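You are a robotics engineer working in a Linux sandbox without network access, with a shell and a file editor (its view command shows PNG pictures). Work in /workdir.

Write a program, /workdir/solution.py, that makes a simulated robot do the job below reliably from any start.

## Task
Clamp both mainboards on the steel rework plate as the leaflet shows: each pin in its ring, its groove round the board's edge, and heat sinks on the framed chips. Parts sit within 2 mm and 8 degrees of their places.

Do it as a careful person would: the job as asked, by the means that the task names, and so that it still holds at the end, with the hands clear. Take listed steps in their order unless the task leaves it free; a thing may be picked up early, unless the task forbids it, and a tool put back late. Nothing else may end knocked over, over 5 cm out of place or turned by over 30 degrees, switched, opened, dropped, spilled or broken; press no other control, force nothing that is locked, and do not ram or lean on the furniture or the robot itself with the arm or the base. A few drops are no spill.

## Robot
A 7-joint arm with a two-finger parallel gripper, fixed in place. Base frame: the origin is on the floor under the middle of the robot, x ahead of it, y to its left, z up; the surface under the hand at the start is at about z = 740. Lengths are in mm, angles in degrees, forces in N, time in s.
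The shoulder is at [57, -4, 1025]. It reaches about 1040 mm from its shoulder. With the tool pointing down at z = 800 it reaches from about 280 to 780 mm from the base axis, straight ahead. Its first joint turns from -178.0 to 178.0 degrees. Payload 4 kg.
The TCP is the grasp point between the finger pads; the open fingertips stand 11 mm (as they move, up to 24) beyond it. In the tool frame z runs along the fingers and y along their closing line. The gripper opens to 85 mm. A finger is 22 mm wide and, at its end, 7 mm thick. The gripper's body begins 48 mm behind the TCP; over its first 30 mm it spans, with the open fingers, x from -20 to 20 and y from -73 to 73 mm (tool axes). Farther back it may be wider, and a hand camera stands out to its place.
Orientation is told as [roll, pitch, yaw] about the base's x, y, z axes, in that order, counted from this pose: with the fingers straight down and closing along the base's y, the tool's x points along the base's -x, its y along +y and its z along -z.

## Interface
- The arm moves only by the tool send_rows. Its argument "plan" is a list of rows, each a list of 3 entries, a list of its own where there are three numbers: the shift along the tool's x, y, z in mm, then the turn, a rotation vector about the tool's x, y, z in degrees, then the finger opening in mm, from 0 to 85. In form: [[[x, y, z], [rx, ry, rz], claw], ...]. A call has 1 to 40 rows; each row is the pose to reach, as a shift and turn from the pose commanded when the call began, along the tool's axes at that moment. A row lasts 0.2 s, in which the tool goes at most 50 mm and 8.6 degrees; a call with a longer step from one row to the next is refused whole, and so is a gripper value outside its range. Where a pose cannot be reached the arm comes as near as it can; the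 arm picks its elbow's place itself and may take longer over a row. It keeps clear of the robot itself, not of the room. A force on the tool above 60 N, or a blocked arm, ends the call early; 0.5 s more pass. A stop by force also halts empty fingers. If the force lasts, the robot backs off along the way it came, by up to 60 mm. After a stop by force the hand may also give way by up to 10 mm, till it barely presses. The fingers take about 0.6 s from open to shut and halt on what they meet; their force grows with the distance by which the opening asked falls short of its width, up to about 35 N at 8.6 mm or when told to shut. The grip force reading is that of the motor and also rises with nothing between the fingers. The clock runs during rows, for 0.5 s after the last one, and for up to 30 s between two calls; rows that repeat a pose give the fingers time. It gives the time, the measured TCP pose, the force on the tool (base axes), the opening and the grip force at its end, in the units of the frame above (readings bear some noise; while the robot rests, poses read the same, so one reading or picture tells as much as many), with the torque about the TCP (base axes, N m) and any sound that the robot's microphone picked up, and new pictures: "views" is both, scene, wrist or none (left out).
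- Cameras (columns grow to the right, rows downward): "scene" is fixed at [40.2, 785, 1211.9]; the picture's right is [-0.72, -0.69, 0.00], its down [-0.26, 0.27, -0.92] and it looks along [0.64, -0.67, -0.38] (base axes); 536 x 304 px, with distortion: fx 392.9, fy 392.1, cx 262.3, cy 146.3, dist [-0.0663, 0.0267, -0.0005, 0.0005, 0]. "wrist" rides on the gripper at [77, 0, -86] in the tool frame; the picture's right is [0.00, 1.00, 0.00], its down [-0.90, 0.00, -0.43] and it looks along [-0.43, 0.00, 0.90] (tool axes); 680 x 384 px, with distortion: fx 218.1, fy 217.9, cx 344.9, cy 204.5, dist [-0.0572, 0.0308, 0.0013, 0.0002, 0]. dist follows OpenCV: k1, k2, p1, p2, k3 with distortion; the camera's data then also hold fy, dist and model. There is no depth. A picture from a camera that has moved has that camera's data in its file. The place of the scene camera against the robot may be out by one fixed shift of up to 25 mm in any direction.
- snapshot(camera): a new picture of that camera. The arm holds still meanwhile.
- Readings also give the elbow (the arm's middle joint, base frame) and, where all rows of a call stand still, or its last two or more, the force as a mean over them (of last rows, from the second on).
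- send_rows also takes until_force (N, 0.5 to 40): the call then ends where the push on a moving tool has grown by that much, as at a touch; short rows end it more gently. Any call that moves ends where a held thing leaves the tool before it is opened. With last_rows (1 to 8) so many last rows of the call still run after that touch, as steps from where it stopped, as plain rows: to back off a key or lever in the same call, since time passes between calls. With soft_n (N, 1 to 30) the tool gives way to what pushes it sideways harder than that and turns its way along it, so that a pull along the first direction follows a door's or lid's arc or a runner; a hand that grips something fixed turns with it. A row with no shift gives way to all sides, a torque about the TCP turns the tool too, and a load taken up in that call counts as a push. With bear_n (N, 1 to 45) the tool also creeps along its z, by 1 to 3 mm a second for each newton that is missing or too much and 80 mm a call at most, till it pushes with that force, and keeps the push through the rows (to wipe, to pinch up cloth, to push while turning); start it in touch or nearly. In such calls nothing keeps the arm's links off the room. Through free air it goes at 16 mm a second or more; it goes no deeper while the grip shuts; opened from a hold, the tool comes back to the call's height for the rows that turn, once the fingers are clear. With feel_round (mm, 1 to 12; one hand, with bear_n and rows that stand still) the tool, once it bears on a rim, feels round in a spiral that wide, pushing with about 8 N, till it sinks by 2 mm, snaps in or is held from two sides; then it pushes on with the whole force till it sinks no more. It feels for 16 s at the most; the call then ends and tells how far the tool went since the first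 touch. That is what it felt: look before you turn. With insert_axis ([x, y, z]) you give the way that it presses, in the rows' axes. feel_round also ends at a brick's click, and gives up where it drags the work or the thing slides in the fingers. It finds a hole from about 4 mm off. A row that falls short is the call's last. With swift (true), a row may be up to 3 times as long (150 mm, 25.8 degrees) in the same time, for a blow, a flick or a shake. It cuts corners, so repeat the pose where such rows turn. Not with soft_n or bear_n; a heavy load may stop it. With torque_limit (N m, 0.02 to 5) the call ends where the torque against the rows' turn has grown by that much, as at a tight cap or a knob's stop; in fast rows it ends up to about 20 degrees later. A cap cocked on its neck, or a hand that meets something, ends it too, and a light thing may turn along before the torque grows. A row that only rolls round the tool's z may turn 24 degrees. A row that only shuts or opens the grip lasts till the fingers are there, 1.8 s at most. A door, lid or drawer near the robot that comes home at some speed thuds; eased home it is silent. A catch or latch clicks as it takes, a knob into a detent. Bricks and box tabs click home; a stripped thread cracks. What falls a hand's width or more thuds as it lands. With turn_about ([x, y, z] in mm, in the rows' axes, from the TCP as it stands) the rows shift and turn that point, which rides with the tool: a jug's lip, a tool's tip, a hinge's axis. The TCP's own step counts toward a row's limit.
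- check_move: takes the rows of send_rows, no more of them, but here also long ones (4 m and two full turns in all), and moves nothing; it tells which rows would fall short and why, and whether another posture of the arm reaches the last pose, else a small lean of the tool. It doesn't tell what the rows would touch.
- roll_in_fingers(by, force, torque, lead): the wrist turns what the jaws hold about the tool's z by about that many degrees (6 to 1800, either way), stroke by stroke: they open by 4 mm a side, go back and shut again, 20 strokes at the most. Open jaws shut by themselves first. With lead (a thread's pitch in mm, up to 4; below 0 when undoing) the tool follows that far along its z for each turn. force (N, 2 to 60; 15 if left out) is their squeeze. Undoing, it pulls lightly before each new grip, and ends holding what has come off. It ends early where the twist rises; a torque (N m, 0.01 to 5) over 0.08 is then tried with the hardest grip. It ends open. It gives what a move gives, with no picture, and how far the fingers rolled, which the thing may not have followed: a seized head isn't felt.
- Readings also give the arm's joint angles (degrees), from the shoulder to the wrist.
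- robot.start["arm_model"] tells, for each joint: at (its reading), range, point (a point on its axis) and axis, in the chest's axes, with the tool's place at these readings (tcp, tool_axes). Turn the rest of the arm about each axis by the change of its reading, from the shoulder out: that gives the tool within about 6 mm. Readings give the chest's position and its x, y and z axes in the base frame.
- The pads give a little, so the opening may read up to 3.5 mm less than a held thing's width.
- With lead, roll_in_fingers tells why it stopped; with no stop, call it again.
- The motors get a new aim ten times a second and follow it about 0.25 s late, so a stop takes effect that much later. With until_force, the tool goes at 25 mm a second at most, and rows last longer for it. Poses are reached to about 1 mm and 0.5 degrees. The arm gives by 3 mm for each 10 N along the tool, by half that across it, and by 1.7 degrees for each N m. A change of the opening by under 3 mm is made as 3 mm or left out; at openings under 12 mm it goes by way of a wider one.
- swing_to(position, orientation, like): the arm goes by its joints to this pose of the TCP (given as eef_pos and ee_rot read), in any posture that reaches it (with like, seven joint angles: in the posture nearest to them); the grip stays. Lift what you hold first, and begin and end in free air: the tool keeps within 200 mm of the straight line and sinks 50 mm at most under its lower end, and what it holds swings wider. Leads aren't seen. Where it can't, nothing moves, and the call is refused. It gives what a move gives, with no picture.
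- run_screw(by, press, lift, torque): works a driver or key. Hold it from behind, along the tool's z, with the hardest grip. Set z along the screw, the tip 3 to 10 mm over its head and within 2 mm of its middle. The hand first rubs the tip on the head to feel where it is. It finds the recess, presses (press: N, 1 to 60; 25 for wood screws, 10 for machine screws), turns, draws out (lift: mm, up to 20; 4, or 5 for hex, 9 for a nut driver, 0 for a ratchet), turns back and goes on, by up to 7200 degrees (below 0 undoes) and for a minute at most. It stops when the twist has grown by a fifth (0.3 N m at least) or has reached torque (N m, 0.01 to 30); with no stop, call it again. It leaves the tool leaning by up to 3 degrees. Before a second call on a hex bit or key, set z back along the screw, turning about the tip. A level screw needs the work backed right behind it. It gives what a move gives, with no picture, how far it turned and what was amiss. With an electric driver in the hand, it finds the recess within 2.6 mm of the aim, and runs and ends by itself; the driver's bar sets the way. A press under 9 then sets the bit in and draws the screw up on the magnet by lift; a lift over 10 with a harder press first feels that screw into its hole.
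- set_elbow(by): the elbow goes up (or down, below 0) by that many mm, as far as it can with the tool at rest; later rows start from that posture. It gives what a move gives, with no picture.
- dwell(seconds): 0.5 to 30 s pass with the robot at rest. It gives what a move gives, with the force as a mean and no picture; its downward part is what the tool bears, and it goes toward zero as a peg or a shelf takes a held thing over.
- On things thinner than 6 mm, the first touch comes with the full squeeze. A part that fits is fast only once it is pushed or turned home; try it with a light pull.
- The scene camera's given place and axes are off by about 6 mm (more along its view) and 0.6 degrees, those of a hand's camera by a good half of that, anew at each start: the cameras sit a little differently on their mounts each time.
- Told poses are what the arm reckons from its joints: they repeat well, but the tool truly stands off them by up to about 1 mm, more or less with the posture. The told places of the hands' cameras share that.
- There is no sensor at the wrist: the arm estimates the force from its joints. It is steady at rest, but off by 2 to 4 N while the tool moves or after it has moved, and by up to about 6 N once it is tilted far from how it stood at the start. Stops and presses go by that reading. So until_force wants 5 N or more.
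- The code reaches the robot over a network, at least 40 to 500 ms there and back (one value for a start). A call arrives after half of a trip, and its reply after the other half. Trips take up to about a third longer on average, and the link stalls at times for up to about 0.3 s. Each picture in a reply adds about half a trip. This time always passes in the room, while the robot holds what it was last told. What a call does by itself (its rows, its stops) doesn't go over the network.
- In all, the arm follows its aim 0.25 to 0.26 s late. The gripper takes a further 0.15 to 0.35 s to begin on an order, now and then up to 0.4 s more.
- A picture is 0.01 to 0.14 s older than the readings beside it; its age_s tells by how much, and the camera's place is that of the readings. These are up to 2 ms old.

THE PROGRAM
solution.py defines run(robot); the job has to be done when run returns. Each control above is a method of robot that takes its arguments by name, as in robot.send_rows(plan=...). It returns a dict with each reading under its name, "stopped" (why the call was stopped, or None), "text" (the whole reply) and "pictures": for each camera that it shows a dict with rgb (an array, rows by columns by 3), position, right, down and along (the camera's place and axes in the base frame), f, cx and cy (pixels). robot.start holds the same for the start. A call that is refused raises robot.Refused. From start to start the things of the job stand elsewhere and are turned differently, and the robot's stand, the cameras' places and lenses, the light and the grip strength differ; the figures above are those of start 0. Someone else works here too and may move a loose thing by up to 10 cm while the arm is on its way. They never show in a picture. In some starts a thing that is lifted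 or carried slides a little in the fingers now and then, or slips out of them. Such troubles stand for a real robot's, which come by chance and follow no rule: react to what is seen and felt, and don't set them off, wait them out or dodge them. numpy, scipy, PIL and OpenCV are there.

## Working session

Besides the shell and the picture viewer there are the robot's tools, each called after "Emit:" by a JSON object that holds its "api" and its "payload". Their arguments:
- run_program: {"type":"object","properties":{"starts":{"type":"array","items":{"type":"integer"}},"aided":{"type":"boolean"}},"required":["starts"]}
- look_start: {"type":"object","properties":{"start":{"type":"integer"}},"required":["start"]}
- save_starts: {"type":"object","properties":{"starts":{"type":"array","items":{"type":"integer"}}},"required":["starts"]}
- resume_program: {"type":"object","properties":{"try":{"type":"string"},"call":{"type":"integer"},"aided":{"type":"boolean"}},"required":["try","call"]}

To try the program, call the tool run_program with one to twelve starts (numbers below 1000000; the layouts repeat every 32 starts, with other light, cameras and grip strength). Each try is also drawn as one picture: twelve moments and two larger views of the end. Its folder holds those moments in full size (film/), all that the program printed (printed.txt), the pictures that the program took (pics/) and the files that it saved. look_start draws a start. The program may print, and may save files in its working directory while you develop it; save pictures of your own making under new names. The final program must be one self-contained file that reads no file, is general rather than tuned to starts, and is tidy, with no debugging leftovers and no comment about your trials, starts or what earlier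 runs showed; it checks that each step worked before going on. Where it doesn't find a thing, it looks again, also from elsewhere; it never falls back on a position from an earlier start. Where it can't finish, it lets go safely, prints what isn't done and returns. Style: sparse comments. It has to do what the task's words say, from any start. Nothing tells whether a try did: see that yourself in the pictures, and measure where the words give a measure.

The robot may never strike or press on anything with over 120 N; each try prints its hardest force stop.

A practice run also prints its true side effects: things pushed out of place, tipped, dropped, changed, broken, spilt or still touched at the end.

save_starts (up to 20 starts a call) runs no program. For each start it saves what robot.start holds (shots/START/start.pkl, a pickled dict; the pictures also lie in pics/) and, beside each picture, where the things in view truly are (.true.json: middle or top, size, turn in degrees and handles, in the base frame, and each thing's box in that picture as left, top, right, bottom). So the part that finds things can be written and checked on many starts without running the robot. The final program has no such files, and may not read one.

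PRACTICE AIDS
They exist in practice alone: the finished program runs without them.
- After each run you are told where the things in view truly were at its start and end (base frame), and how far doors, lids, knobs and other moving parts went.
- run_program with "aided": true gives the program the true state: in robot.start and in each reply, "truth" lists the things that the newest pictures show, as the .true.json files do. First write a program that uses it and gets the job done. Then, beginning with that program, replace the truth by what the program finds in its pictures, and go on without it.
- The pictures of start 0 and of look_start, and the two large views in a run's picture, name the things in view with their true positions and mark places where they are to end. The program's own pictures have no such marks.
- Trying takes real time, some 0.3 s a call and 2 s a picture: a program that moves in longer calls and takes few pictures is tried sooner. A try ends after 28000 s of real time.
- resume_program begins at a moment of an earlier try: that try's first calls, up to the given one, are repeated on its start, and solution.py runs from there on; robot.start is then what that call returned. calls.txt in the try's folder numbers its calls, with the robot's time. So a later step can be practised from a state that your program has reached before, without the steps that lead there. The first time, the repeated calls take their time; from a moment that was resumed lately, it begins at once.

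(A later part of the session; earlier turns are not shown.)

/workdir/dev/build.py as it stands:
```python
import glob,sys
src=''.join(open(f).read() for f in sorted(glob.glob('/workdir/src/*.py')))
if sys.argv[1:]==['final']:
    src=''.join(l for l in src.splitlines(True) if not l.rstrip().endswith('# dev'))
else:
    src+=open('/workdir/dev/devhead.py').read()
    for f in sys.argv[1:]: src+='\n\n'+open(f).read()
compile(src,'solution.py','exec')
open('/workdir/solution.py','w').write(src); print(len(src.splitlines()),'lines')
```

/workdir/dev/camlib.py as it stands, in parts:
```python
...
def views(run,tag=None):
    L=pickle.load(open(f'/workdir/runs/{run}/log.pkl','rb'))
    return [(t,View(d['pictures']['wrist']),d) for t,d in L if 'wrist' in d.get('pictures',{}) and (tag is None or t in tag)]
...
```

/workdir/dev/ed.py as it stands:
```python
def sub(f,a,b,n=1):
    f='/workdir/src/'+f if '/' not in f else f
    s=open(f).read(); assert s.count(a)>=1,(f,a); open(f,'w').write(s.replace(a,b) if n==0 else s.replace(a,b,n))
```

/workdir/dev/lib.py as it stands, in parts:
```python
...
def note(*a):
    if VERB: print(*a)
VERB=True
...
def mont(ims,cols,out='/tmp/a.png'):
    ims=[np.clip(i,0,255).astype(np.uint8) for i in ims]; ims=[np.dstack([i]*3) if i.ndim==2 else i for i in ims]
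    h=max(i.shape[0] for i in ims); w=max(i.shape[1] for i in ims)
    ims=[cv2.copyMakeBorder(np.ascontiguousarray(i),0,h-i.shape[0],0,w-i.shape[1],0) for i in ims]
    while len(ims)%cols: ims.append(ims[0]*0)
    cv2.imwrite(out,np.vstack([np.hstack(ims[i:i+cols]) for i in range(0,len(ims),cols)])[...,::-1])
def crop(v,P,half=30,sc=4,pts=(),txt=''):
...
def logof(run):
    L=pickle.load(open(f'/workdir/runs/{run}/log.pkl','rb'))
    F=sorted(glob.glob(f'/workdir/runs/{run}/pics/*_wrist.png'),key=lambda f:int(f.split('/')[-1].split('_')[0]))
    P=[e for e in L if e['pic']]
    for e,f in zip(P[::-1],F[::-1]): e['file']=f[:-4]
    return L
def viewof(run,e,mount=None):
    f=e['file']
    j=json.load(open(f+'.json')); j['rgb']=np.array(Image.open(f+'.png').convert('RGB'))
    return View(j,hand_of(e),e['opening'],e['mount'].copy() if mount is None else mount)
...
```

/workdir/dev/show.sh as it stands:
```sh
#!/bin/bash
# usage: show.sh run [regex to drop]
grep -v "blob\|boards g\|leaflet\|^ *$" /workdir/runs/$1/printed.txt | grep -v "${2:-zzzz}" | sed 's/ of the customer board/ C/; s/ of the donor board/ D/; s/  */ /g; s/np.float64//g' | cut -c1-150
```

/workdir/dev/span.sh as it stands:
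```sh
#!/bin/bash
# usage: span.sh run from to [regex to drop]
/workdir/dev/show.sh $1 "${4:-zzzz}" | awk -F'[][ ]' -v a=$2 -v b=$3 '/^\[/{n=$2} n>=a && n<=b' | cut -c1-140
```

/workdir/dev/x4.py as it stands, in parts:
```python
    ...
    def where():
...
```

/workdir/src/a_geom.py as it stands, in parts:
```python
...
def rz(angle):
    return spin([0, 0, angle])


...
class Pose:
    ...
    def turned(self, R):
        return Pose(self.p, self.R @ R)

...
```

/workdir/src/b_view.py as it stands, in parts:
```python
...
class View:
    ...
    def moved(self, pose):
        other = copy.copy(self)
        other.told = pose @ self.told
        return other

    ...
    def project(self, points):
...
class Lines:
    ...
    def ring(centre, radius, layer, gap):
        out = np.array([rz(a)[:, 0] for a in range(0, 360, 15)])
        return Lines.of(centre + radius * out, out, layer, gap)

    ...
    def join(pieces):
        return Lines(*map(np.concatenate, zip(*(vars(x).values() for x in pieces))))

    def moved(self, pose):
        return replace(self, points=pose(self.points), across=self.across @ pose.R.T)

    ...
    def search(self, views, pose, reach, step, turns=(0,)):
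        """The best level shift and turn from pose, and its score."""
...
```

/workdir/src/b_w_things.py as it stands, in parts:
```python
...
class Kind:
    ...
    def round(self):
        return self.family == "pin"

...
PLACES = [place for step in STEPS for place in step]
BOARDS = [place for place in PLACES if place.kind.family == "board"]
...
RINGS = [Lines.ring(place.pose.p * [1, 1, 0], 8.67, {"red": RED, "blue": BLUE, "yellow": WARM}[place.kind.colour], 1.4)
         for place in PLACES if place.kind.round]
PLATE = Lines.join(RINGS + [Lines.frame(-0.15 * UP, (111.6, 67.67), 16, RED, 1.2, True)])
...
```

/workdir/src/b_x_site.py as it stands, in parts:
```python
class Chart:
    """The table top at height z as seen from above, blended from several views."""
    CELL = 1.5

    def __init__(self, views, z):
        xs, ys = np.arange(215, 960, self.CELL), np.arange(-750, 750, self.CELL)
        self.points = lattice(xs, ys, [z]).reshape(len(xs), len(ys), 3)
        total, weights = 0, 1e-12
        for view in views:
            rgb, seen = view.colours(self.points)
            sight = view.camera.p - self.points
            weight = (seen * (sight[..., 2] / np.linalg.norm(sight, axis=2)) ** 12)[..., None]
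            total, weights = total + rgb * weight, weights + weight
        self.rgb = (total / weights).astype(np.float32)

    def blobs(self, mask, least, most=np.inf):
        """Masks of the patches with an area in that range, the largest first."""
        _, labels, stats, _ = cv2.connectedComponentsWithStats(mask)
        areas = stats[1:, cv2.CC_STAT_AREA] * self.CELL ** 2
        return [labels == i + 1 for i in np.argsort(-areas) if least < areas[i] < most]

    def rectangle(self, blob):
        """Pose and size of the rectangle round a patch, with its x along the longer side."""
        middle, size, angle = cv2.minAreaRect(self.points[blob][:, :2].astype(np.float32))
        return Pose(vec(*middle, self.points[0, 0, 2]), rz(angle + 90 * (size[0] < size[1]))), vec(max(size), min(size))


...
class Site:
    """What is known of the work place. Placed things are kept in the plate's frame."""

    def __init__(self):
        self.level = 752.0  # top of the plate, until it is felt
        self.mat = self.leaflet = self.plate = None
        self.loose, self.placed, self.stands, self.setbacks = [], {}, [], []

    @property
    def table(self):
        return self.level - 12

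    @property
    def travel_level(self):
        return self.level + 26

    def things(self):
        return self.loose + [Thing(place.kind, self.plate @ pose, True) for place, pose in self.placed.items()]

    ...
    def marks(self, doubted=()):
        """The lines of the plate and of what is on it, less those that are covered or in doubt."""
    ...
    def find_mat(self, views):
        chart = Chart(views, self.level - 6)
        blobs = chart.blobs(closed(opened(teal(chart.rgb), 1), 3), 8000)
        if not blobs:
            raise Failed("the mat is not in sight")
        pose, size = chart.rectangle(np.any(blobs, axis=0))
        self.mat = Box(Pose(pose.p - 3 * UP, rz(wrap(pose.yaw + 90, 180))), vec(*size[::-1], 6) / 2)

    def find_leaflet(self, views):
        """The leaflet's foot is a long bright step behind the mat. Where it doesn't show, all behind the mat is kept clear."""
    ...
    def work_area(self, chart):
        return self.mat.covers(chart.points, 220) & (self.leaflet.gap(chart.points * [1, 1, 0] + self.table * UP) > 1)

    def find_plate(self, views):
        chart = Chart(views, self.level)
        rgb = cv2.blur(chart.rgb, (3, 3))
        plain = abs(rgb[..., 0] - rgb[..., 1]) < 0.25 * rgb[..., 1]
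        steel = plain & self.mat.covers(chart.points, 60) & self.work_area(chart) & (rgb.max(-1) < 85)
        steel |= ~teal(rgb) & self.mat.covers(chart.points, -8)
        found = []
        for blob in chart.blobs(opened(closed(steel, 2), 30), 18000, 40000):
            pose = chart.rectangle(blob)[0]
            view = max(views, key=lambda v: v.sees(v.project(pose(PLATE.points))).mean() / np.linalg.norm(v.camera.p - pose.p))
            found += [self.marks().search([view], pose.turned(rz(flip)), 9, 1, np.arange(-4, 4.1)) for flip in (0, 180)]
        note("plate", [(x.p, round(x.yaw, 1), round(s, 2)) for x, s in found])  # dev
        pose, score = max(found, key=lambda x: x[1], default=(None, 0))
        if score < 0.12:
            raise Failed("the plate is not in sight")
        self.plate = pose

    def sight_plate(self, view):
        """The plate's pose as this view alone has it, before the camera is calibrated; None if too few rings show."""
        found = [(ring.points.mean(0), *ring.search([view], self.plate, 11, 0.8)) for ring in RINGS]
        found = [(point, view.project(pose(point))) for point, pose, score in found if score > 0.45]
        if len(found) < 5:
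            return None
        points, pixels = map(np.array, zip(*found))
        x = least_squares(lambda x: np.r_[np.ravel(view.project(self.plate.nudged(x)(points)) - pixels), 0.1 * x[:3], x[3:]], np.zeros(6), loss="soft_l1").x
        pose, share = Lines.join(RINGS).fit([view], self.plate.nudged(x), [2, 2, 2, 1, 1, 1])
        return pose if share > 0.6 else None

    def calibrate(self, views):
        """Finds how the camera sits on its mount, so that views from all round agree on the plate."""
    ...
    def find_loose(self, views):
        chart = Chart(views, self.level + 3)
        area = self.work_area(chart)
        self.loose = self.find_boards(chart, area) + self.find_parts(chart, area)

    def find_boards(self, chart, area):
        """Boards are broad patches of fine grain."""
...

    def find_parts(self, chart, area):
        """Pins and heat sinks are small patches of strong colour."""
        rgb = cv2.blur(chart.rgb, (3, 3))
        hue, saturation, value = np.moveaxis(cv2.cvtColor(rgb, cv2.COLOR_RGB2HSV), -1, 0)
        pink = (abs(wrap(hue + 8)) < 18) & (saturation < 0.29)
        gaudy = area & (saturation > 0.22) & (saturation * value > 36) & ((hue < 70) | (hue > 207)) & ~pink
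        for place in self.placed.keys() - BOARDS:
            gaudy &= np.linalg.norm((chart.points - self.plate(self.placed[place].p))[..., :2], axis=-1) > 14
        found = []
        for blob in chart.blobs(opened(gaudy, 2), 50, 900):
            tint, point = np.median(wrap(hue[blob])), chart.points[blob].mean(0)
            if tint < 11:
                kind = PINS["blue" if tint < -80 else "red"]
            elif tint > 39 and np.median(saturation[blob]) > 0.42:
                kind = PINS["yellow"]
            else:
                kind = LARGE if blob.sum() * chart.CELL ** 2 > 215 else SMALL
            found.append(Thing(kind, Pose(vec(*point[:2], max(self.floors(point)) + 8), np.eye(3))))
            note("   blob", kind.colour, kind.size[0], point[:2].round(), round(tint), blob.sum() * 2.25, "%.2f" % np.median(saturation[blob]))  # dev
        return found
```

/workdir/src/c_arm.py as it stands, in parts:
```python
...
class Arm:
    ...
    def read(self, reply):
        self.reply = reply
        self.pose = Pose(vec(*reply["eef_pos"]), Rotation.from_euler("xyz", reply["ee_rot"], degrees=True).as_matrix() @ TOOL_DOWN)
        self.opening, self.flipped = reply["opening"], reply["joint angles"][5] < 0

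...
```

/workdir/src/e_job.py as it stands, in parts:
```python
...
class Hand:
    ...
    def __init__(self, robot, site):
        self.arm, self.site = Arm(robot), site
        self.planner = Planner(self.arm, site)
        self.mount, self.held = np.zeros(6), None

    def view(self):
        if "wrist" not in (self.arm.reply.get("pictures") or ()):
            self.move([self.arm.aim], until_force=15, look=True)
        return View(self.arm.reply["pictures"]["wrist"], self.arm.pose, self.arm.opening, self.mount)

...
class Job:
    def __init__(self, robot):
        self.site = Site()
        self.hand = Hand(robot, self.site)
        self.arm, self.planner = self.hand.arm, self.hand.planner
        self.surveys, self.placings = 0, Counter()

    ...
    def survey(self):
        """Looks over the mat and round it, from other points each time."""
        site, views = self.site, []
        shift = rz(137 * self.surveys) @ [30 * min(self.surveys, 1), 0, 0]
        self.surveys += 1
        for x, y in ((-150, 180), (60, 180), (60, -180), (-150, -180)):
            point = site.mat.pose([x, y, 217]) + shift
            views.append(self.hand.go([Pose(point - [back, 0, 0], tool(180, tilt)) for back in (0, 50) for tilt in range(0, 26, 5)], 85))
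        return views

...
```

```bash
cd /workdir && for r in 34 58; do grep -v "^ *$" runs/036_start$r/printed.txt | head -5 | sed 's/np.float64//g; s/array//g' | cut -c1-250; done; cat > /tmp/v.py <<'E'
exec(open('dev/lib.py').read())
ims=[]
for run in ('036_start34','036_start58'):
    L=logof(run)
    for e in L:
        if e['pic'] and e['call'] in (6,8):
            v=viewof(run,e); im=v.rgb.copy()
            for q in v.project(Pose(*e['plate'])(PLATE.points)): cv2.circle(im,tuple(np.round(q).astype(int)),1,(255,0,255),-1)
            ims.append(im)
mont(ims,2)
E
python3 /tmp/v.py
```

```text
[0 0] leaflet [159.75  -0.    -3.  ] 0.7659407258033751 450 mat [643.83 123.07 743.  ] 0.7659407258033751 [151.75 345.56   3.  ]
[5 17] leaflet [182.47 -29.2   -3.  ] 0.5515539050102234 230.0 mat [642.64 117.94 743.  ] 0.30155390501022333 [150.34 344.84   3.  ]
[5 17] plate [(([623.75, 121.75, 752.  ]), (94.0), (0.11)), (([621.75, 126.75, 752.  ]), (-89.0), (0.15))]
[10 34] TROUBLE too few of the plate's rings are in sight
[14 47] leaflet [182.02 -29.91  -3.  ] 0.5 228.5 mat [644.75 117.75 743.  ] 0.0 [150.75 344.25   3.  ]
[0 0] leaflet [159.25   0.    -3.  ] 1.060911774635315 450 mat [586.61  10.63 743.  ] 1.060911774635315 [151.25 347.55   3.  ]
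[5 17] leaflet [179.82   6.45  -3.  ] -1.2734620571136477 222.5 mat [588.89  29.76 743.  ] 0.9765379428863527 [150.43 343.68   3.  ]
[5 17] plate [(([572.18,  21.56, 752.  ]), (95.3), (0.13)), (([569.18,  24.56, 752.  ]), (-89.7), (0.25))]
[10 35] TROUBLE too few of the plate's rings are in sight
[14 48] leaflet [179.57  13.96  -3.  ] -1.2115197181701665 217 mat [589.62  28.3  743.  ] 1.0384802818298338 [150.89 343.69   3.  ]
```

View /tmp/a.png

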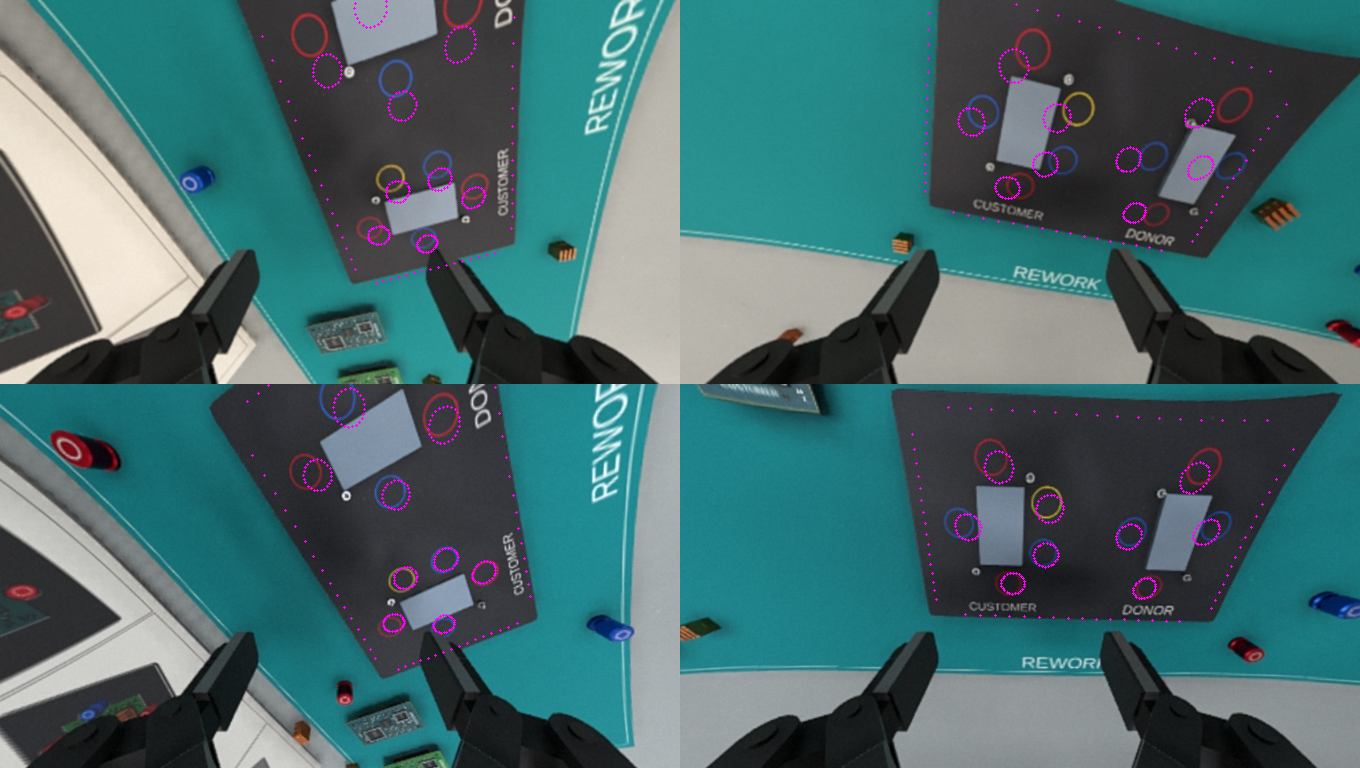

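```bash
cd /workdir && cat > /tmp/e.py <<'E'
exec(open('dev/ed.py').read())
sub('b_view.py','''    @property
    def camera(self):''','''    def depths(self):
        """The picture as taken from several places along its view, where the camera's told place is least sure."""
        return [self.moved(Pose(depth * self.told.R[:, 2], np.eye(3))) for depth in range(-20, 21, 5)]

    @property
    def camera(self):''')
sub('b_x_site.py','''            found += [self.marks().search([view], pose.turned(rz(flip)), 9, 1, np.arange(-4, 4.1)) for flip in (0, 180)]
        note("plate", [(x.p, round(x.yaw, 1), round(s, 2)) for x, s in found])  # dev
''','''            found += [self.marks().search([x], pose.turned(rz(flip)), 14, 1, np.arange(-4, 4.1)) for flip in (0, 180) for x in view.depths()]
        note("plate", np.array([s for x, s in found]))  # dev
''')
sub('b_x_site.py','''        found = [(ring.points.mean(0), *ring.search([view], self.plate, 11, 0.8)) for ring in RINGS]
        found = [(point, view.project(pose(point))) for point, pose, score in found if score > 0.45]
        if len(found) < 5:
            return None
        points, pixels = map(np.array, zip(*found))
''','''        def rings_in(view):
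            found = [(ring.points.mean(0), *ring.search([view], self.plate, 16, 0.8)) for ring in RINGS]
            return [(point, view.project(pose(point)), score) for point, pose, score in found if score > 0.45]

        found = max(map(rings_in, view.depths()), key=lambda rings: sum(score for _, _, score in rings))
        if len(found) < 5:
            return None
        points, pixels, _ = map(np.array, zip(*found))
''')
E
python3 /tmp/e.py; for d in runs/03[56]* runs/025*; do grep "calibrate" $d/printed.txt | tail -1 | sed 's/  */ /g; s/\] \[.*rms/] rms/' | cut -c1-110; done
cat > /tmp/v.py <<'E'
exec(open('dev/lib.py').read())
for run in ('036_start34','036_start58','036_start35'):
    L=logof(run); m=np.zeros(6)
    V={e['call']:viewof(run,e,m) for e in L if e['pic'] and e['call']<11}
    s=Site(); ov=[V[c] for c in (2,3,4,5)]; t=time.time()
    s.find_mat(ov); VERB=False; s.find_leaflet(ov); VERB=True; s.find_plate(ov); print(s.plate.p,s.plate.yaw,time.time()-t)
    s.calibrate([V[c] for c in range(6,11)]); print(time.time()-t)
E
python3 /tmp/v.py
```

```text
[15 47] calibrate 5 [ 1.17 -1.73 0.07 0.09 0.16 -0.17] rms [0.13 0.21 0.05 0.08 0.05 0.03]
[15 50] calibrate 5 [-2.39 -0.67 0.91 0.01 0.51 0.27] rms [0.14 0.19 0.15 0.07 0.06 0.06]
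[15 51] calibrate 5 [ 0.96 2.76 -2.23 0.25 -0.17 -0.17] rms [0.12 0.09 0.19 0.09 0.07 0.03]
[15 48] calibrate 5 [-0.81 -5.64 -0.91 -0.16 0.17 0.07] rms [0.08 0.12 0.08 0.09 0.06 0.03]
[15 48] calibrate 5 [ 4.72 3.06 5.3 -0.28 -0.03 -0.07] rms [0.1 0.11 0.18 0.09 0.07 0.03]
[15 48] calibrate 5 [ 3.83 0.88 2.14 -0.12 0.12 -0.04] rms [0.05 0.09 0.1 0.1 0.06 0.03]
 File "solution.py", line 798, in calibrate
[15 47] calibrate 5 [ 0.14 -0.88 -2.22 -0.08 0.3 0.09] rms [0.17 0.11 0.17 0.07 0.07 0.02]
[15 54] calibrate 5 [ 1.99 3.25 0.72 -0.3 -0.44 -0.01] rms [0.13 0.02 0.15 0.09 0.04 0.03]
[15 50] calibrate 5 [ 2.1 -2.28 -0.22 -0.17 -0.07 0.1 ] rms [0.12 0.13 0.28 0.06 0.05 0.04]
[15 50] calibrate 5 [ 1.61 1.91 -1.45 0.08 0.26 -0.23] rms [0.06 0.04 0.15 0.08 0.06 0.02]
[15 48] calibrate 5 [ 0.33 -4.54 1.27 0.1 -0.16 -0. ] rms [0.08 0.1 0.11 0.09 0.09 0.02]
[15 49] calibrate 5 [-2.73 -1.32 0.26 -0.12 0.31 0.02] rms [0.06 0.13 0.12 0.1 0.04 0.03]
[15 48] calibrate 5 [-0.6 -4.74 1.6 0.02 0.33 0.24] rms [0.18 0.14 0.12 0.11 0.05 0.02]
[15 49] calibrate 5 [-2.3 -1.47 -0.59 -0.15 0.22 0.1 ] rms [0.1 0.09 0.12 0.01 0.06 0.01]
 File "solution.py", line 798, in calibrate
[15 51] calibrate 5 [-0.95 -1.88 -0.42 -0.01 -0.22 -0.35] rms [0.06 0.05 0.17 0.06 0.04 0.05]
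[15 49] calibrate 5 [ 2.62 -2.53 1.62 -0.05 0.21 -0.03] rms [0.17 0.16 0.32 0.05 0.06 0.03]
[15 50] calibrate 5 [ 1.63 0.13 3.15 -0.05 0.23 -0.2 ] rms [0.09 0.06 0.08 0.12 0.05 0.03]
[15 51] calibrate 5 [-0.69 0.47 5.43 -0.2 -0.24 0.01] rms [0.08 0.07 0.15 0.12 0.08 0.04]
[15 50] calibrate 5 [-3.15 -0.67 0.33 -0.39 0.26 -0.01] rms [0.12 0.12 0.23 0.08 0.02 0.04]
[15 49] calibrate 5 [ 3.22 0.57 -0.23 -0.21 -0.11 0.23] rms [0.11 0.13 0.25 0.05 0.04 0.04]
plate [0.04 0.09 0.1  0.09 0.13 0.12 0.11 0.12 0.12 0.07 0.08 0.08 0.14 0.18 0.24 0.32 0.42 0.32]
[622.75 117.75 752.  ] -90.00000000000001 9.086179494857788
calibrate 5 [ 1.23 -1.05 12.9   0.14  0.13  0.28] [625.48 115.37 752.  ] -89.94416918970181 [-0.15  0.  ] rms [0.05 0.09 0.15 0.04 0.03 0.02]
12.527982950210571
plate [0.1  0.1  0.12 0.16 0.13 0.12 0.15 0.13 0.13 0.11 0.12 0.14 0.19 0.25 0.36 0.46 0.32 0.21]
[570.18  29.56 752.  ] -88.7269699573517 9.18281102180481
calibrate 5 [ 3.09 -1.78  9.67 -0.18  0.23 -0.08] [571.15  24.07 752.  ] -89.00286749040482 [-0.14 -0.05] rms [0.11 0.15 0.17 0.08 0.05 0.03]
12.530066013336182
plate [0.11 0.12 0.11 0.12 0.14 0.13 0.13 0.14 0.1  0.16 0.21 0.26 0.33 0.42 0.35 0.24 0.18 0.13]
[625.   67.5 752. ] -90.00000000000001 8.963613510131836
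calibrate 5 [ 0.16 -1.38 -1.16 -0.08  0.29  0.09] [626.19  65.99 752.  ] -89.92194665655164 [ 0.08 -0.05] rms [0.17 0.11 0.16 0.07 0.07 0.02]
12.244548320770264
```

```bash
cd /workdir && for r in 51 49 37; do echo "## $r"; grep "blob\|no part" runs/036_start$r/printed.txt | sed 's/  */ /g' | awk -v r=$r '/no part/{n++} n<2' | grep -v copper | cut -c1-70; done; cat > /tmp/v.py <<'E'
exec(open('dev/lib.py').read())
ims=[]
for run,P in (('036_start51',(677,-287)),('036_start49',(725,-233)),('036_start49',(787,-119)),('036_start37',(696,-289)),('036_start37',(778,-97))):
    L=logof(run); m=[e for e in L if e['call']==20][0]['mount']
    V=[viewof(run,e,m) for e in L if e['pic'] and e['call'] in (2,3,4,5)]
    c=Chart(V,755); i,j=int((P[0]-215)/1.5),int((P[1]+750)/1.5)
    ims.append(cv2.resize(c.rgb[i-20:i+20,j-20:j+20],None,fx=6,fy=6,interpolation=0))
    hsv=cv2.cvtColor(cv2.blur(c.rgb,(3,3)),cv2.COLOR_RGB2HSV)[i-20:i+20,j-20:j+20]
    ims.append(cv2.resize(np.dstack([hsv[...,1]*255,(hsv[...,1]*hsv[...,2]>36)*255,((hsv[...,0]<70)|(hsv[...,0]>207))*255]),None,fx=6,fy=6,interpolation=0))
    ims+=[crop(v,[*P,755],20,6) for v in V]
mont(ims,6)
E
python3 /tmp/v.py
```

```text
## 51
[10 35] blob blue 15.0 [ 407. -223.] -148 285.75 0.46
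[10 35] blob blue 15.0 [ 557. -534.] -143 265.5 0.56
[10 35] blob blue 15.0 [ 382. -305.] -141 247.5 0.53
[10 35] blob blue 15.0 [ 753. -406.] -144 227.25 0.75
[10 35] blob yellow 15.0 [ 649. -522.] 58 186.75 0.57
[10 35] blob red 15.0 [ 678. -341.] -3 155.25 0.43
[10 35] blob red 15.0 [ 461. -409.] -2 144.0 0.49
[15 49] blob blue 15.0 [ 407. -223.] -148 285.75 0.46
[15 49] blob blue 15.0 [ 557. -534.] -143 265.5 0.56
[15 49] blob blue 15.0 [ 382. -305.] -141 247.5 0.54
[15 49] blob blue 15.0 [ 753. -406.] -144 200.25 0.78
[15 49] blob yellow 15.0 [ 649. -522.] 58 189.0 0.57
[15 49] blob red 15.0 [ 678. -341.] -3 148.5 0.43
[15 49] blob red 15.0 [ 461. -410.] -2 141.75 0.49
Looking again: no part is in sight for the red pin of the donor board.
## 49
[10 34] blob blue 15.0 [430. 39.] -141 315.0 0.50
[10 34] blob red 15.0 [ 518. -287.] -5 211.5 0.86
[10 34] blob blue 15.0 [ 788. -118.] -141 195.75 0.58
[10 34] blob red 15.0 [730. 146.] -4 191.25 0.40
[10 34] blob blue 15.0 [ 725. -233.] -144 189.0 0.68
[10 34] blob red 15.0 [770. -11.] -4 182.25 0.51
[10 34] blob yellow 15.0 [ 755. -258.] 54 159.75 0.60
[10 34] blob red 15.0 [ 651. -113.] -4 155.25 0.56
[15 48] blob blue 15.0 [430. 39.] -141 312.75 0.50
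[15 48] blob red 15.0 [ 518. -287.] -5 211.5 0.86
[15 48] blob blue 15.0 [ 788. -118.] -141 193.5 0.58
[15 48] blob red 15.0 [730. 146.] -4 191.25 0.40
[15 48] blob blue 15.0 [ 725. -233.] -144 189.0 0.68
[15 48] blob red 15.0 [770. -11.] -4 182.25 0.51
[15 48] blob yellow 15.0 [ 755. -258.] 54 159.75 0.60
[15 48] blob red 15.0 [ 651. -113.] -4 155.25 0.56
Looking again: no part is in sight for the blue pin of the donor board
[148 330] blob red 15.0 [ 517. -286.] -5 227.25 0.86
[148 330] blob red 15.0 [ 650. -113.] -2 168.75 0.50
## 37
[10 35] blob red 15.0 [ 761. -148.] -4 198.0 0.45
[10 35] blob red 15.0 [796. -63.] -4 195.75 0.49
[10 35] blob blue 15.0 [ 574. -230.] -143 177.75 0.61
[10 35] blob blue 15.0 [ 695. -289.] -144 171.0 0.66
[10 35] blob red 15.0 [ 643. -184.] -2 159.75 0.49
[10 35] blob blue 15.0 [598. 193.] -146 155.25 0.51
[10 35] blob yellow 15.0 [ 709. -238.] 55 150.75 0.61
[10 35] blob red 15.0 [ 540. -203.] 2 135.0 0.51
[15 50] blob red 15.0 [ 761. -148.] -4 198.0 0.45
[15 50] blob red 15.0 [796. -63.] -4 195.75 0.49
[15 50] blob blue 15.0 [ 574. -230.] -143 177.75 0.61
[15 50] blob blue 15.0 [ 695. -289.] -144 171.0 0.66
[15 50] blob red 15.0 [ 643. -184.] -2 159.75 0.49
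[15 50] blob blue 15.0 [598. 193.] -146 155.25 0.51
[15 50] blob yellow 15.0 [ 709. -238.] 54 150.75 0.61
[15 50] blob red 15.0 [ 540. -203.] 2 132.75 0.51
Looking again: no part is in sight for the blue pin of the donor board
[147 333] blob red 15.0 [ 540. -204.] 0 198.0 0.49
[147 333] blob red 15.0 [ 643. -184.] -2 159.75 0.51
```

View /tmp/a.png

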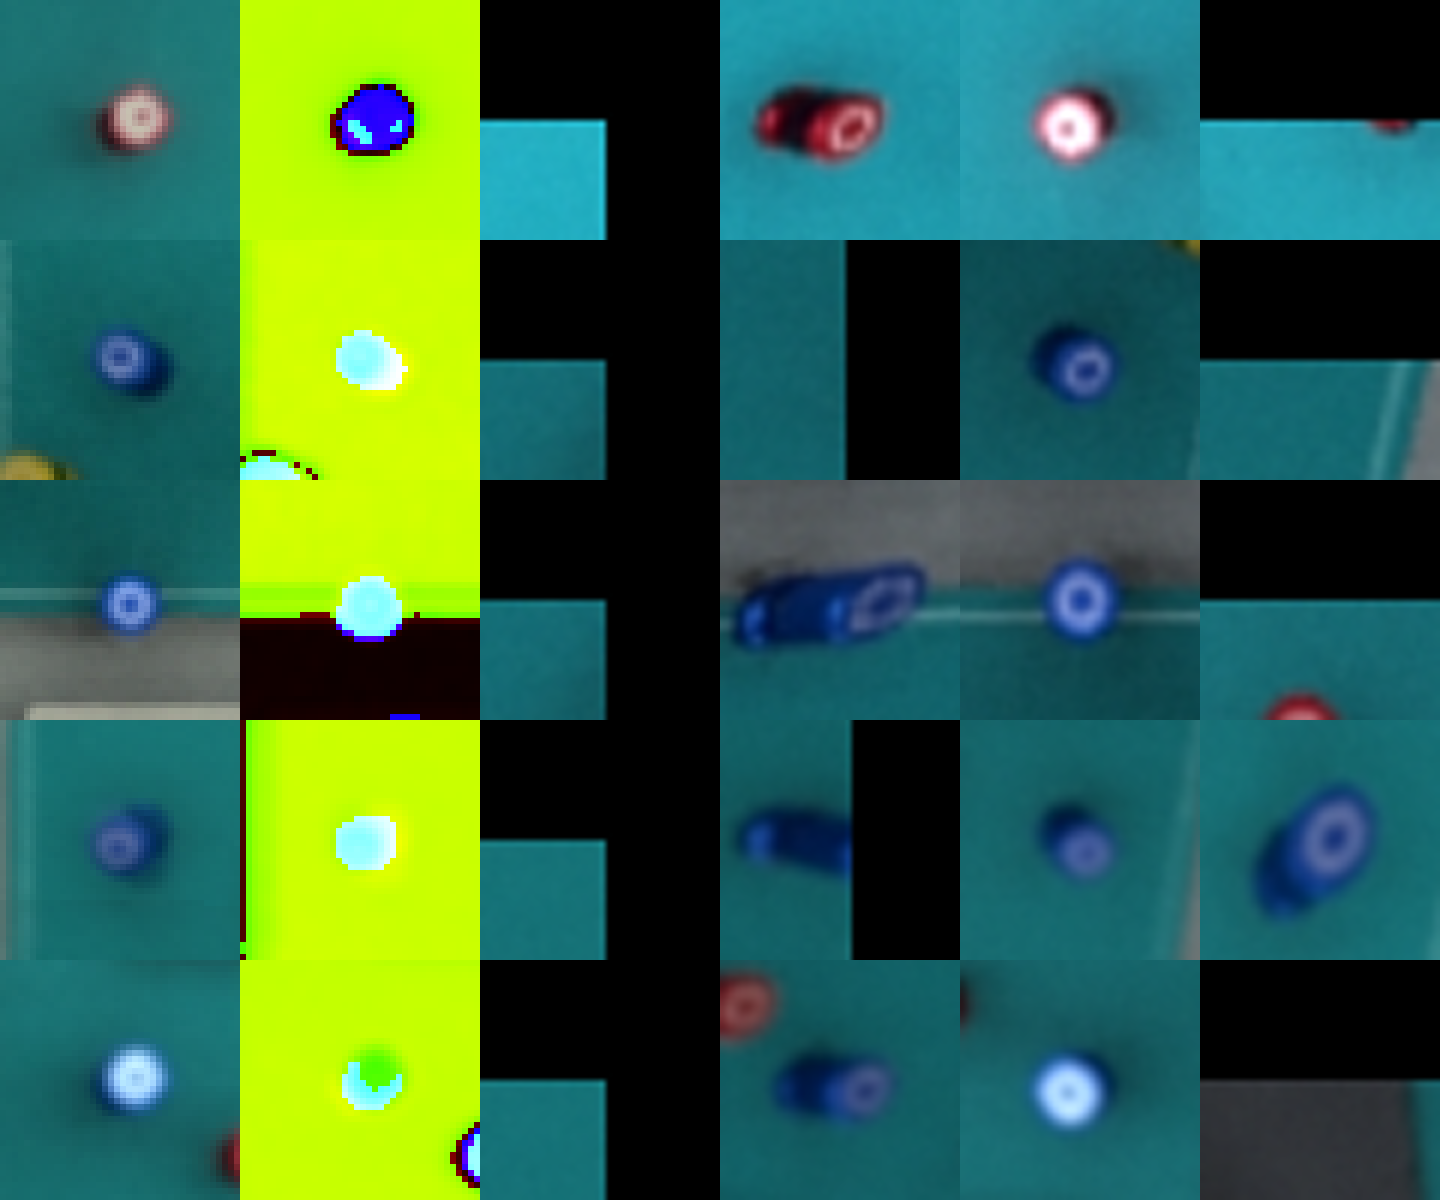

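```bash
cd /workdir && cat > /tmp/e.py <<'E'
exec(open('dev/ed.py').read())
sub('b_x_site.py','''    """The table top at height z as seen from above, blended from several views."""''','''    """The table top at height z as seen from above, blended from the steepest sights that have at least that slant."""''')
sub('b_x_site.py','''    def __init__(self, views, z):''','''    def __init__(self, views, z, slant=0):''')
sub('b_x_site.py','''            weight = (seen * (sight[..., 2] / np.linalg.norm(sight, axis=2)) ** 12)[..., None]
''','''            steep = sight[..., 2] / np.linalg.norm(sight, axis=2)
            weight = (seen * np.where(steep > np.cos(np.radians(slant)), 1e-5, steep ** 12))[..., None]
''')
sub('b_x_site.py','''        chart = Chart(views, self.level + 3)
        area = self.work_area(chart)
        self.loose = self.find_boards(chart, area) + self.find_parts(chart, area)
''','''        """Glare whitens what stands straight under the camera, so parts are sought once more in slanting sights."""
        chart = Chart(views, self.level + 3)
        area = self.work_area(chart)
        self.loose = self.find_boards(chart, area)
        self.loose += self.find_parts(chart, area, 14)
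        self.loose += self.find_parts(Chart(views, self.level + 3, 22), area, 29)
''')
sub('b_x_site.py','''    def find_parts(self, chart, area):
        """Pins and heat sinks are small patches of strong colour."""''','''    def find_parts(self, chart, area, apart):
        """Pins and heat sinks are small patches of strong colour, that far apart from the known ones."""''')
sub('b_x_site.py','''        for place in self.placed.keys() - BOARDS:
            gaudy &= np.linalg.norm((chart.points - self.plate(self.placed[place].p))[..., :2], axis=-1) > 14
''','''        for thing in self.things():
            if thing.kind.family != "board":
                gaudy &= np.linalg.norm((chart.points - thing.pose.p)[..., :2], axis=-1) > apart
''')
sub('e_job.py','''[30 * min(self.surveys, 1), 0, 0]''','''[30 * min(self.surveys, 2), 0, 0]''')
E
python3 /tmp/e.py; cat > dev/t_find.py <<'E'
"""replays every survey of the runs: found small parts against the number expected"""
exec(open('dev/lib.py').read()); VERB=False
for d in sorted(sum((glob.glob(f'runs/{r}*') for r in sys.argv[1:]),[])):
    run=d[5:]; L=[e for e in logof(run) if 'eef_pos' in e]
    if len(L)<60: continue
    hi=[i for i in range(len(L)-3) if all(e['pic'] and 950<e['eef_pos'][2]<972 for e in L[i:i+4])]
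    hi=[i for i in hi if i-1 not in hi][:5]; out=[]
    m=L[20]['mount']; s=Site(); s.level=L[20]['level']
    for n,i in enumerate(hi):
        V=[viewof(run,e,m) for e in L[i:i+4]]
        if n==0: s.find_mat(V); s.find_leaflet(V)
        e=L[max(i+4,20)]; s.plate=Pose(*e['plate']); s.placed={PLACES[k]:Pose(*x) for k,x in e['placed'].items()}
        fp=s.find_parts; got=[]
        s.find_parts=lambda *a:(got.append(fp(*a)),got[-1])[1]
        s.find_loose(V); del s.find_parts
        want=13-sum(p.kind.family!='board' for p in s.placed)
        out.append('%d:%d/%d'%(L[i]['call'],len(got[0]),want)+''.join(' +%s(%d %d)'%(t.kind.colour[0],*t.pose.p[:2]) for t in got[1]))
    print(run,' | '.join(out))
E
python3 dev/t_find.py 035 036 025
```

```text
025_start10 2:13/13 | 133:10/10 | 313:2/2
025_start20 2:13/13 | 230:4/4 | 312:1/1 | 321:1/1 | 335:1/1
025_start28 2:13/13 | 26:13/13 | 239:3/3
025_start29 2:13/13 | 301:7/7
035_start33 2:12/13 +b(571 -118) | 183:8/8 | 240:5/5 | 294:4/4
035_start38 2:13/13
035_start41 2:13/13 | 69:13/13 | 133:11/11
035_start47 2:13/13 | 41:13/13 | 145:9/9
035_start55 2:13/13
035_start61 2:13/13
036_start35 2:13/13
036_start36 2:12/13 | 338:4/5 +r(455 2)
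036_start37 2:12/13 +b(776 -97) | 144:6/7 +b(777 -96) | 243:2/2 | 255:2/2
036_start39 2:13/13
036_start40 2:13/13
036_start43 2:13/13 | 74:12/12
036_start49 2:12/13 +b(533 -71) | 145:6/7 +b(532 -71)
036_start51 2:11/13 +r(675 -288) | 209:3/6 +r(676 -287) +r(624 -285) | 233:4/5 +r(676 -288)
036_start59 2:13/13
036_start63 2:11/13 +b(722 166) +r(701 -56) | 150:10/10 | 275:4/4
```

```bash
cd /workdir && dev/span.sh 036_start36 165 300 "held share\|blob\|upright\|in sight\|gripped\|False$\|audit.* C \|audit cust" | cut -c1-125 | head -90
```

```text
[165 408] plate moved [-0.31 0.41 0.14] [-0.09 -0.13 -0.06] share [0.86]
[165 408] audit yellow pin C [ 0.52 1.28 -0.05] [ 0. 0. -0.] share 0.73
[165 408] audit blue pin C [ 1.05 -0.08 0.08] [0. 0. 0.] share 1.00
[165 408] audit blue pin C [ 1.07 0.03 -0.09] [-0. -0. -0.] share 0.96
[165 408] audit red pin C [ 1.07 -0.12 0.03] [ 0. -0. 0.] share 0.97
[165 408] audit red pin C [ 0.89 0.01 -0.02] [-0. 0. -0.] share 0.99
[167 412] == blue pin D blue 15.0 [ 550.47 -196.34 753.57] True
[167 412] plan [ 0. 0. 24.85] yaw -60 12 8
[172 427] plate moved [ 0.31 -0.28 -0.03] [-0.05 -0.05 0.01] share [0.93]
[172 427] gauge in hand [-0.41 0.89 -0. ] error [ 8.48 1.72 27.77] [ 0. 0.1 -0.22]
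[175 433] feel 1.27 -0.03 [3.2, 0.3, 1.7]
[177 437] feel -0.03 -0.03 [2.9, 0.2, 1.5]
[177 437] plate moved [-0.24 -0.07 0.27] [ 0.04 -0.08 0.01] share [0.9]
[177 437] gauge in hand [ 0.6 -0.13 -0.39] error [7.71 0.37 0. ] [ 0. 0.1 -0.23]
[179 441] plate moved [ 0.07 -0.24 0.04] [ 0.08 -0.07 -0.12] share [0.85]
[179 441] gauge in hand [-0.84 -0.14 1.14] error [ 1.05 -0.04 -0. ] [ 0. 0.1 -0.1]
[180 443] plate moved [ 0.09 0.03 -0.08] [ 0.09 -0.08 -0.05] share [0.73]
[180 443] gauge in hand [-0.06 0.06 0. ] error [ 0.56 -0.34 -0. ] [-0. -0. -0.16]
[184 451] plate moved [-0.23 -0.14 -0.22] [-0.09 -0.03 0.24] share [0.93]
[185 454] plate moved [0.18 0.22 0.13] [-0.03 -0.08 0.02] share [0.95]
[185 454] audit donor board [ 0.11 -0.31 -0.07] [-0.09 -0.06 -0.1 ] share 0.90
[185 454] audit blue pin D [ 2.41 -0.8 -0.08] [ 0. 0. -0.] share 1.00
[186 456] plate moved [-0.37 0.07 -0.27] [-0.07 -0.03 -0.05] share [0.87]
[187 458] plate moved [ 0.36 -0.16 0.09] [-0.1 -0.02 0.06] share [0.95]
[187 458] audit donor board [ 0.12 -0.3 -0.1 ] [-0.08 -0.08 -0.12] share 0.86
[187 458] audit blue pin D [ 2.44 -0.79 -0.09] [ 0. 0. -0.] share 1.00
[187 458] AMISS blue pin D
[187 458] == blue pin D blue 15.0 [573.15 -31.37 759.57] True
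[187 458] plan [ 0. 0. 26.35] yaw 1 12 8
[193 471] plate moved [ 0.21 0.03 -0.16] [-0.05 -0.03 -0.15] share [0.96]
[193 471] gauge in hand [-0.83 0.62 -0. ] error [ 8.3 0.79 28.12] [-0. 0.2 0.03]
[196 479] feel 0.23 0.23 [0.8, 0.7, 2.8]
[196 479] plate moved [-0.42 0.06 0.17] [-0.01 -0.11 0.05] share [0.92]
[196 479] gauge in hand [ 0.54 0.07 -0.23] error [8.13 0.13 0. ] [ 0. 0.1 -0.02]
[198 483] plate moved [0.18 0.06 0.07] [-0.05 -0.09 -0.06] share [0.94]
[198 483] gauge in hand [-0.12 -0.2 0.04] error [ 0.62 0.16 -0. ] [-0. 0.2 0.04]
[201 490] plate moved [ 0.12 -0.21 -0.22] [-0.09 -0.04 0.09] share [0.95]
[202 492] plate moved [-0.19 0.13 0.11] [ 0.03 -0.07 0.06] share [0.97]
[202 492] audit donor board [-0.01 -0.34 -0.1 ] [-0.36 -0.33 -0.11] share 0.97
[202 492] audit blue pin D [ 0.86 0.07 -0.08] [-0. 0. -0.] share 1.00
[204 497] == blue pin D blue 15.0 [ 442.4 -173.63 753.57] True
[204 497] plan [-0. 0. 24.85] yaw 0 12 8
[209 511] plate moved [0.06 0.27 0.17] [-0.05 -0.1 -0.1 ] share [0.97]
[209 511] gauge in hand [-0.87 0.71 -0. ] error [ 7.3 -0.75 26.98] [ 0.1 -0.1 -0.2]
[212 518] feel 0.08 0.08 [2.1, 0.9, 5.0]
[212 518] plate moved [ 0.07 -0.29 -0. ] [-0.04 -0.06 -0.02] share [0.96]
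[212 518] gauge in hand [ 0.28 -0.09 0.27] error [ 8.77 -0.58 -0. ] [ 0.1 -0.1 0.32]
[214 522] plate moved [-0.12 0.15 0.16] [ 0.04 -0.13 0.01] share [0.93]
[214 522] gauge in hand [ 0.27 0.14 -0.09] error [ 0.22 -0.35 -0. ] [ 0.1 -0.1 0.31]
[217 529] plate moved [-0.07 -0.6 -0.06] [-0.13 -0.03 0.03] share [0.88]
[218 531] plate moved [0.25 0.2 0.31] [-0. -0.05 0.02] share [0.94]
[218 531] audit donor board [ 0.2 -0.35 -0.08] [-0.26 -0.19 -0.14] share 0.92
[218 531] audit blue pin D [ 0.83 0.02 -0.04] [-0. -0. -0.] share 1.00
[218 531] audit blue pin D [ 0.41 -0.38 0.05] [ 0. -0. -0.] share 1.00
[220 536] == red pin D red 15.0 [ 695.98 -144.91 753.57] True
[220 536] plan [-0. 0. 24.85] yaw -15 12 8
[225 548] plate moved [-0.36 0.18 -0.08] [-0.05 0.01 -0.1 ] share [0.83]
[225 548] gauge in hand [0.22 0.07 0. ] error [ 8.12 -0.39 27.21] [ 0. -0.1 0.16]
[228 554] feel 1.42 0.02 [1.1, 1.8, 1.7]
[230 558] feel 0.02 0.02 [2.0, 2.3, 1.4]
[230 558] plate moved [ 0.34 0.4 -0.14] [-0.05 -0.05 0.16] share [0.86]
[230 558] gauge in hand [-0.05 -0.01 0.02] error [ 7.91 0.22 -0. ] [ 0. -0.1 0.01]
[232 562] plate moved [-0.16 -0.24 -0. ] [-0.1 -0.02 0.04] share [0.8]
[232 562] gauge in hand [-0.48 0.15 0.63] error [ 0.31 -0.44 0. ] [-0.1 -0.1 -0.04]
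[236 569] plate moved [ 0.01 -0.01 -0.27] [-0.05 0. -0.07] share [0.86]
[237 571] plate moved [0.1 0.36 0.15] [ 0.06 -0.12 0.09] share [0.9]
[237 571] audit donor board [ 0.15 -0.29 -0.05] [-0.18 -0.05 -0.21] share 0.96
[237 571] audit blue pin D [ 0.82 0.11 -0.12] [-0. -0. -0.] share 1.00
[237 571] audit blue pin D [ 0.39 -0.44 0.1 ] [ 0. -0. -0.] share 1.00
[237 571] audit red pin D [ 5.31 -0.44 -0.01] [-0. -0. 0.] share 0.98
[238 573] plate moved [ 0.17 -0.46 -0.24] [-0.01 0.01 -0.11] share [0.82]
[239 575] plate moved [-0.36 0.17 -0.09] [-0.04 0.03 0.05] share [0.95]
[239 575] audit donor board [ 0.2 -0.28 -0.04] [-0.23 -0.09 -0.2 ] share 0.89
[239 575] audit blue pin D [ 0.88 0.14 -0.07] [-0. -0. 0.] share 1.00
[239 575] audit blue pin D [ 0.33 -0.47 0.12] [ 0. -0. -0.] share 1.00
[239 575] audit red pin D [ 5.33 -0.52 0.01] [-0. -0. 0.] share 0.99
[239 575] AMISS red pin D
[239 575] == red pin D red 15.0 [611.75 -7.61 759.58] True
[239 575] plan [-0. 0. 26.35] yaw 1 12 8
[244 585] plate moved [11.05 5.03 -0.05] [-0.08 -0.03 -1.05] share [0.09 0.76]
[244 585] gauge in hand [0.4 0.13 0. ] error [ 4. 11.04 27.99] [-0.2 -0. 0.95]
[247 596] feel 0.69 0.59 [2.3, -0.9, 2.2]
[247 596] plate moved [-0.16 -0.49 -0.23] [-0.03 -0.04 -0.15] share [0.67]
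[247 596] gauge in hand [-0.19 0.19 0.71] error [ 8.69 -0.13 -0. ] [-0.1 0. -0. ]
[249 600] plate moved [ 0.07 0.23 -0.08] [-0.08 -0.04 0.15] share [0.65]
[249 600] gauge in hand [-0.5 -0.15 0.18] error [ 2.07 0.04 -0. ] [-0.1 -0.4 -0.16]
[250 602] plate moved [-0.21 -0.04 -0.12] [-0.11 -0.02 0.09] share [0.66]
[250 602] gauge in hand [ 0.04 -0.22 -0.11] error [ 1.95 0.15 -0. ] [-0.2 -0.2 -0.25]
[251 605] plate moved [-0.12 -0.18 -0.14] [-0.08 -0.01 -0.16] share [0.67]
[251 605] gauge in hand [-0.11 -0.03 0.1 ] error [ 2.09 0.27 -0. ] [-0.2 -0.2 -0.09]
```

```bash
cd /workdir && python3 dev/build.py && wc -l src/*.py solution.py && ls runs | tail -5
```

```text
1775 lines
   147 src/a_geom.py
   175 src/b_view.py
   299 src/b_w_things.py
   255 src/b_x_site.py
   117 src/c_arm.py
   223 src/d_plan.py
   515 src/e_job.py
  1775 solution.py
  3506 total
036_start49
036_start51
036_start58
036_start59
036_start63
```

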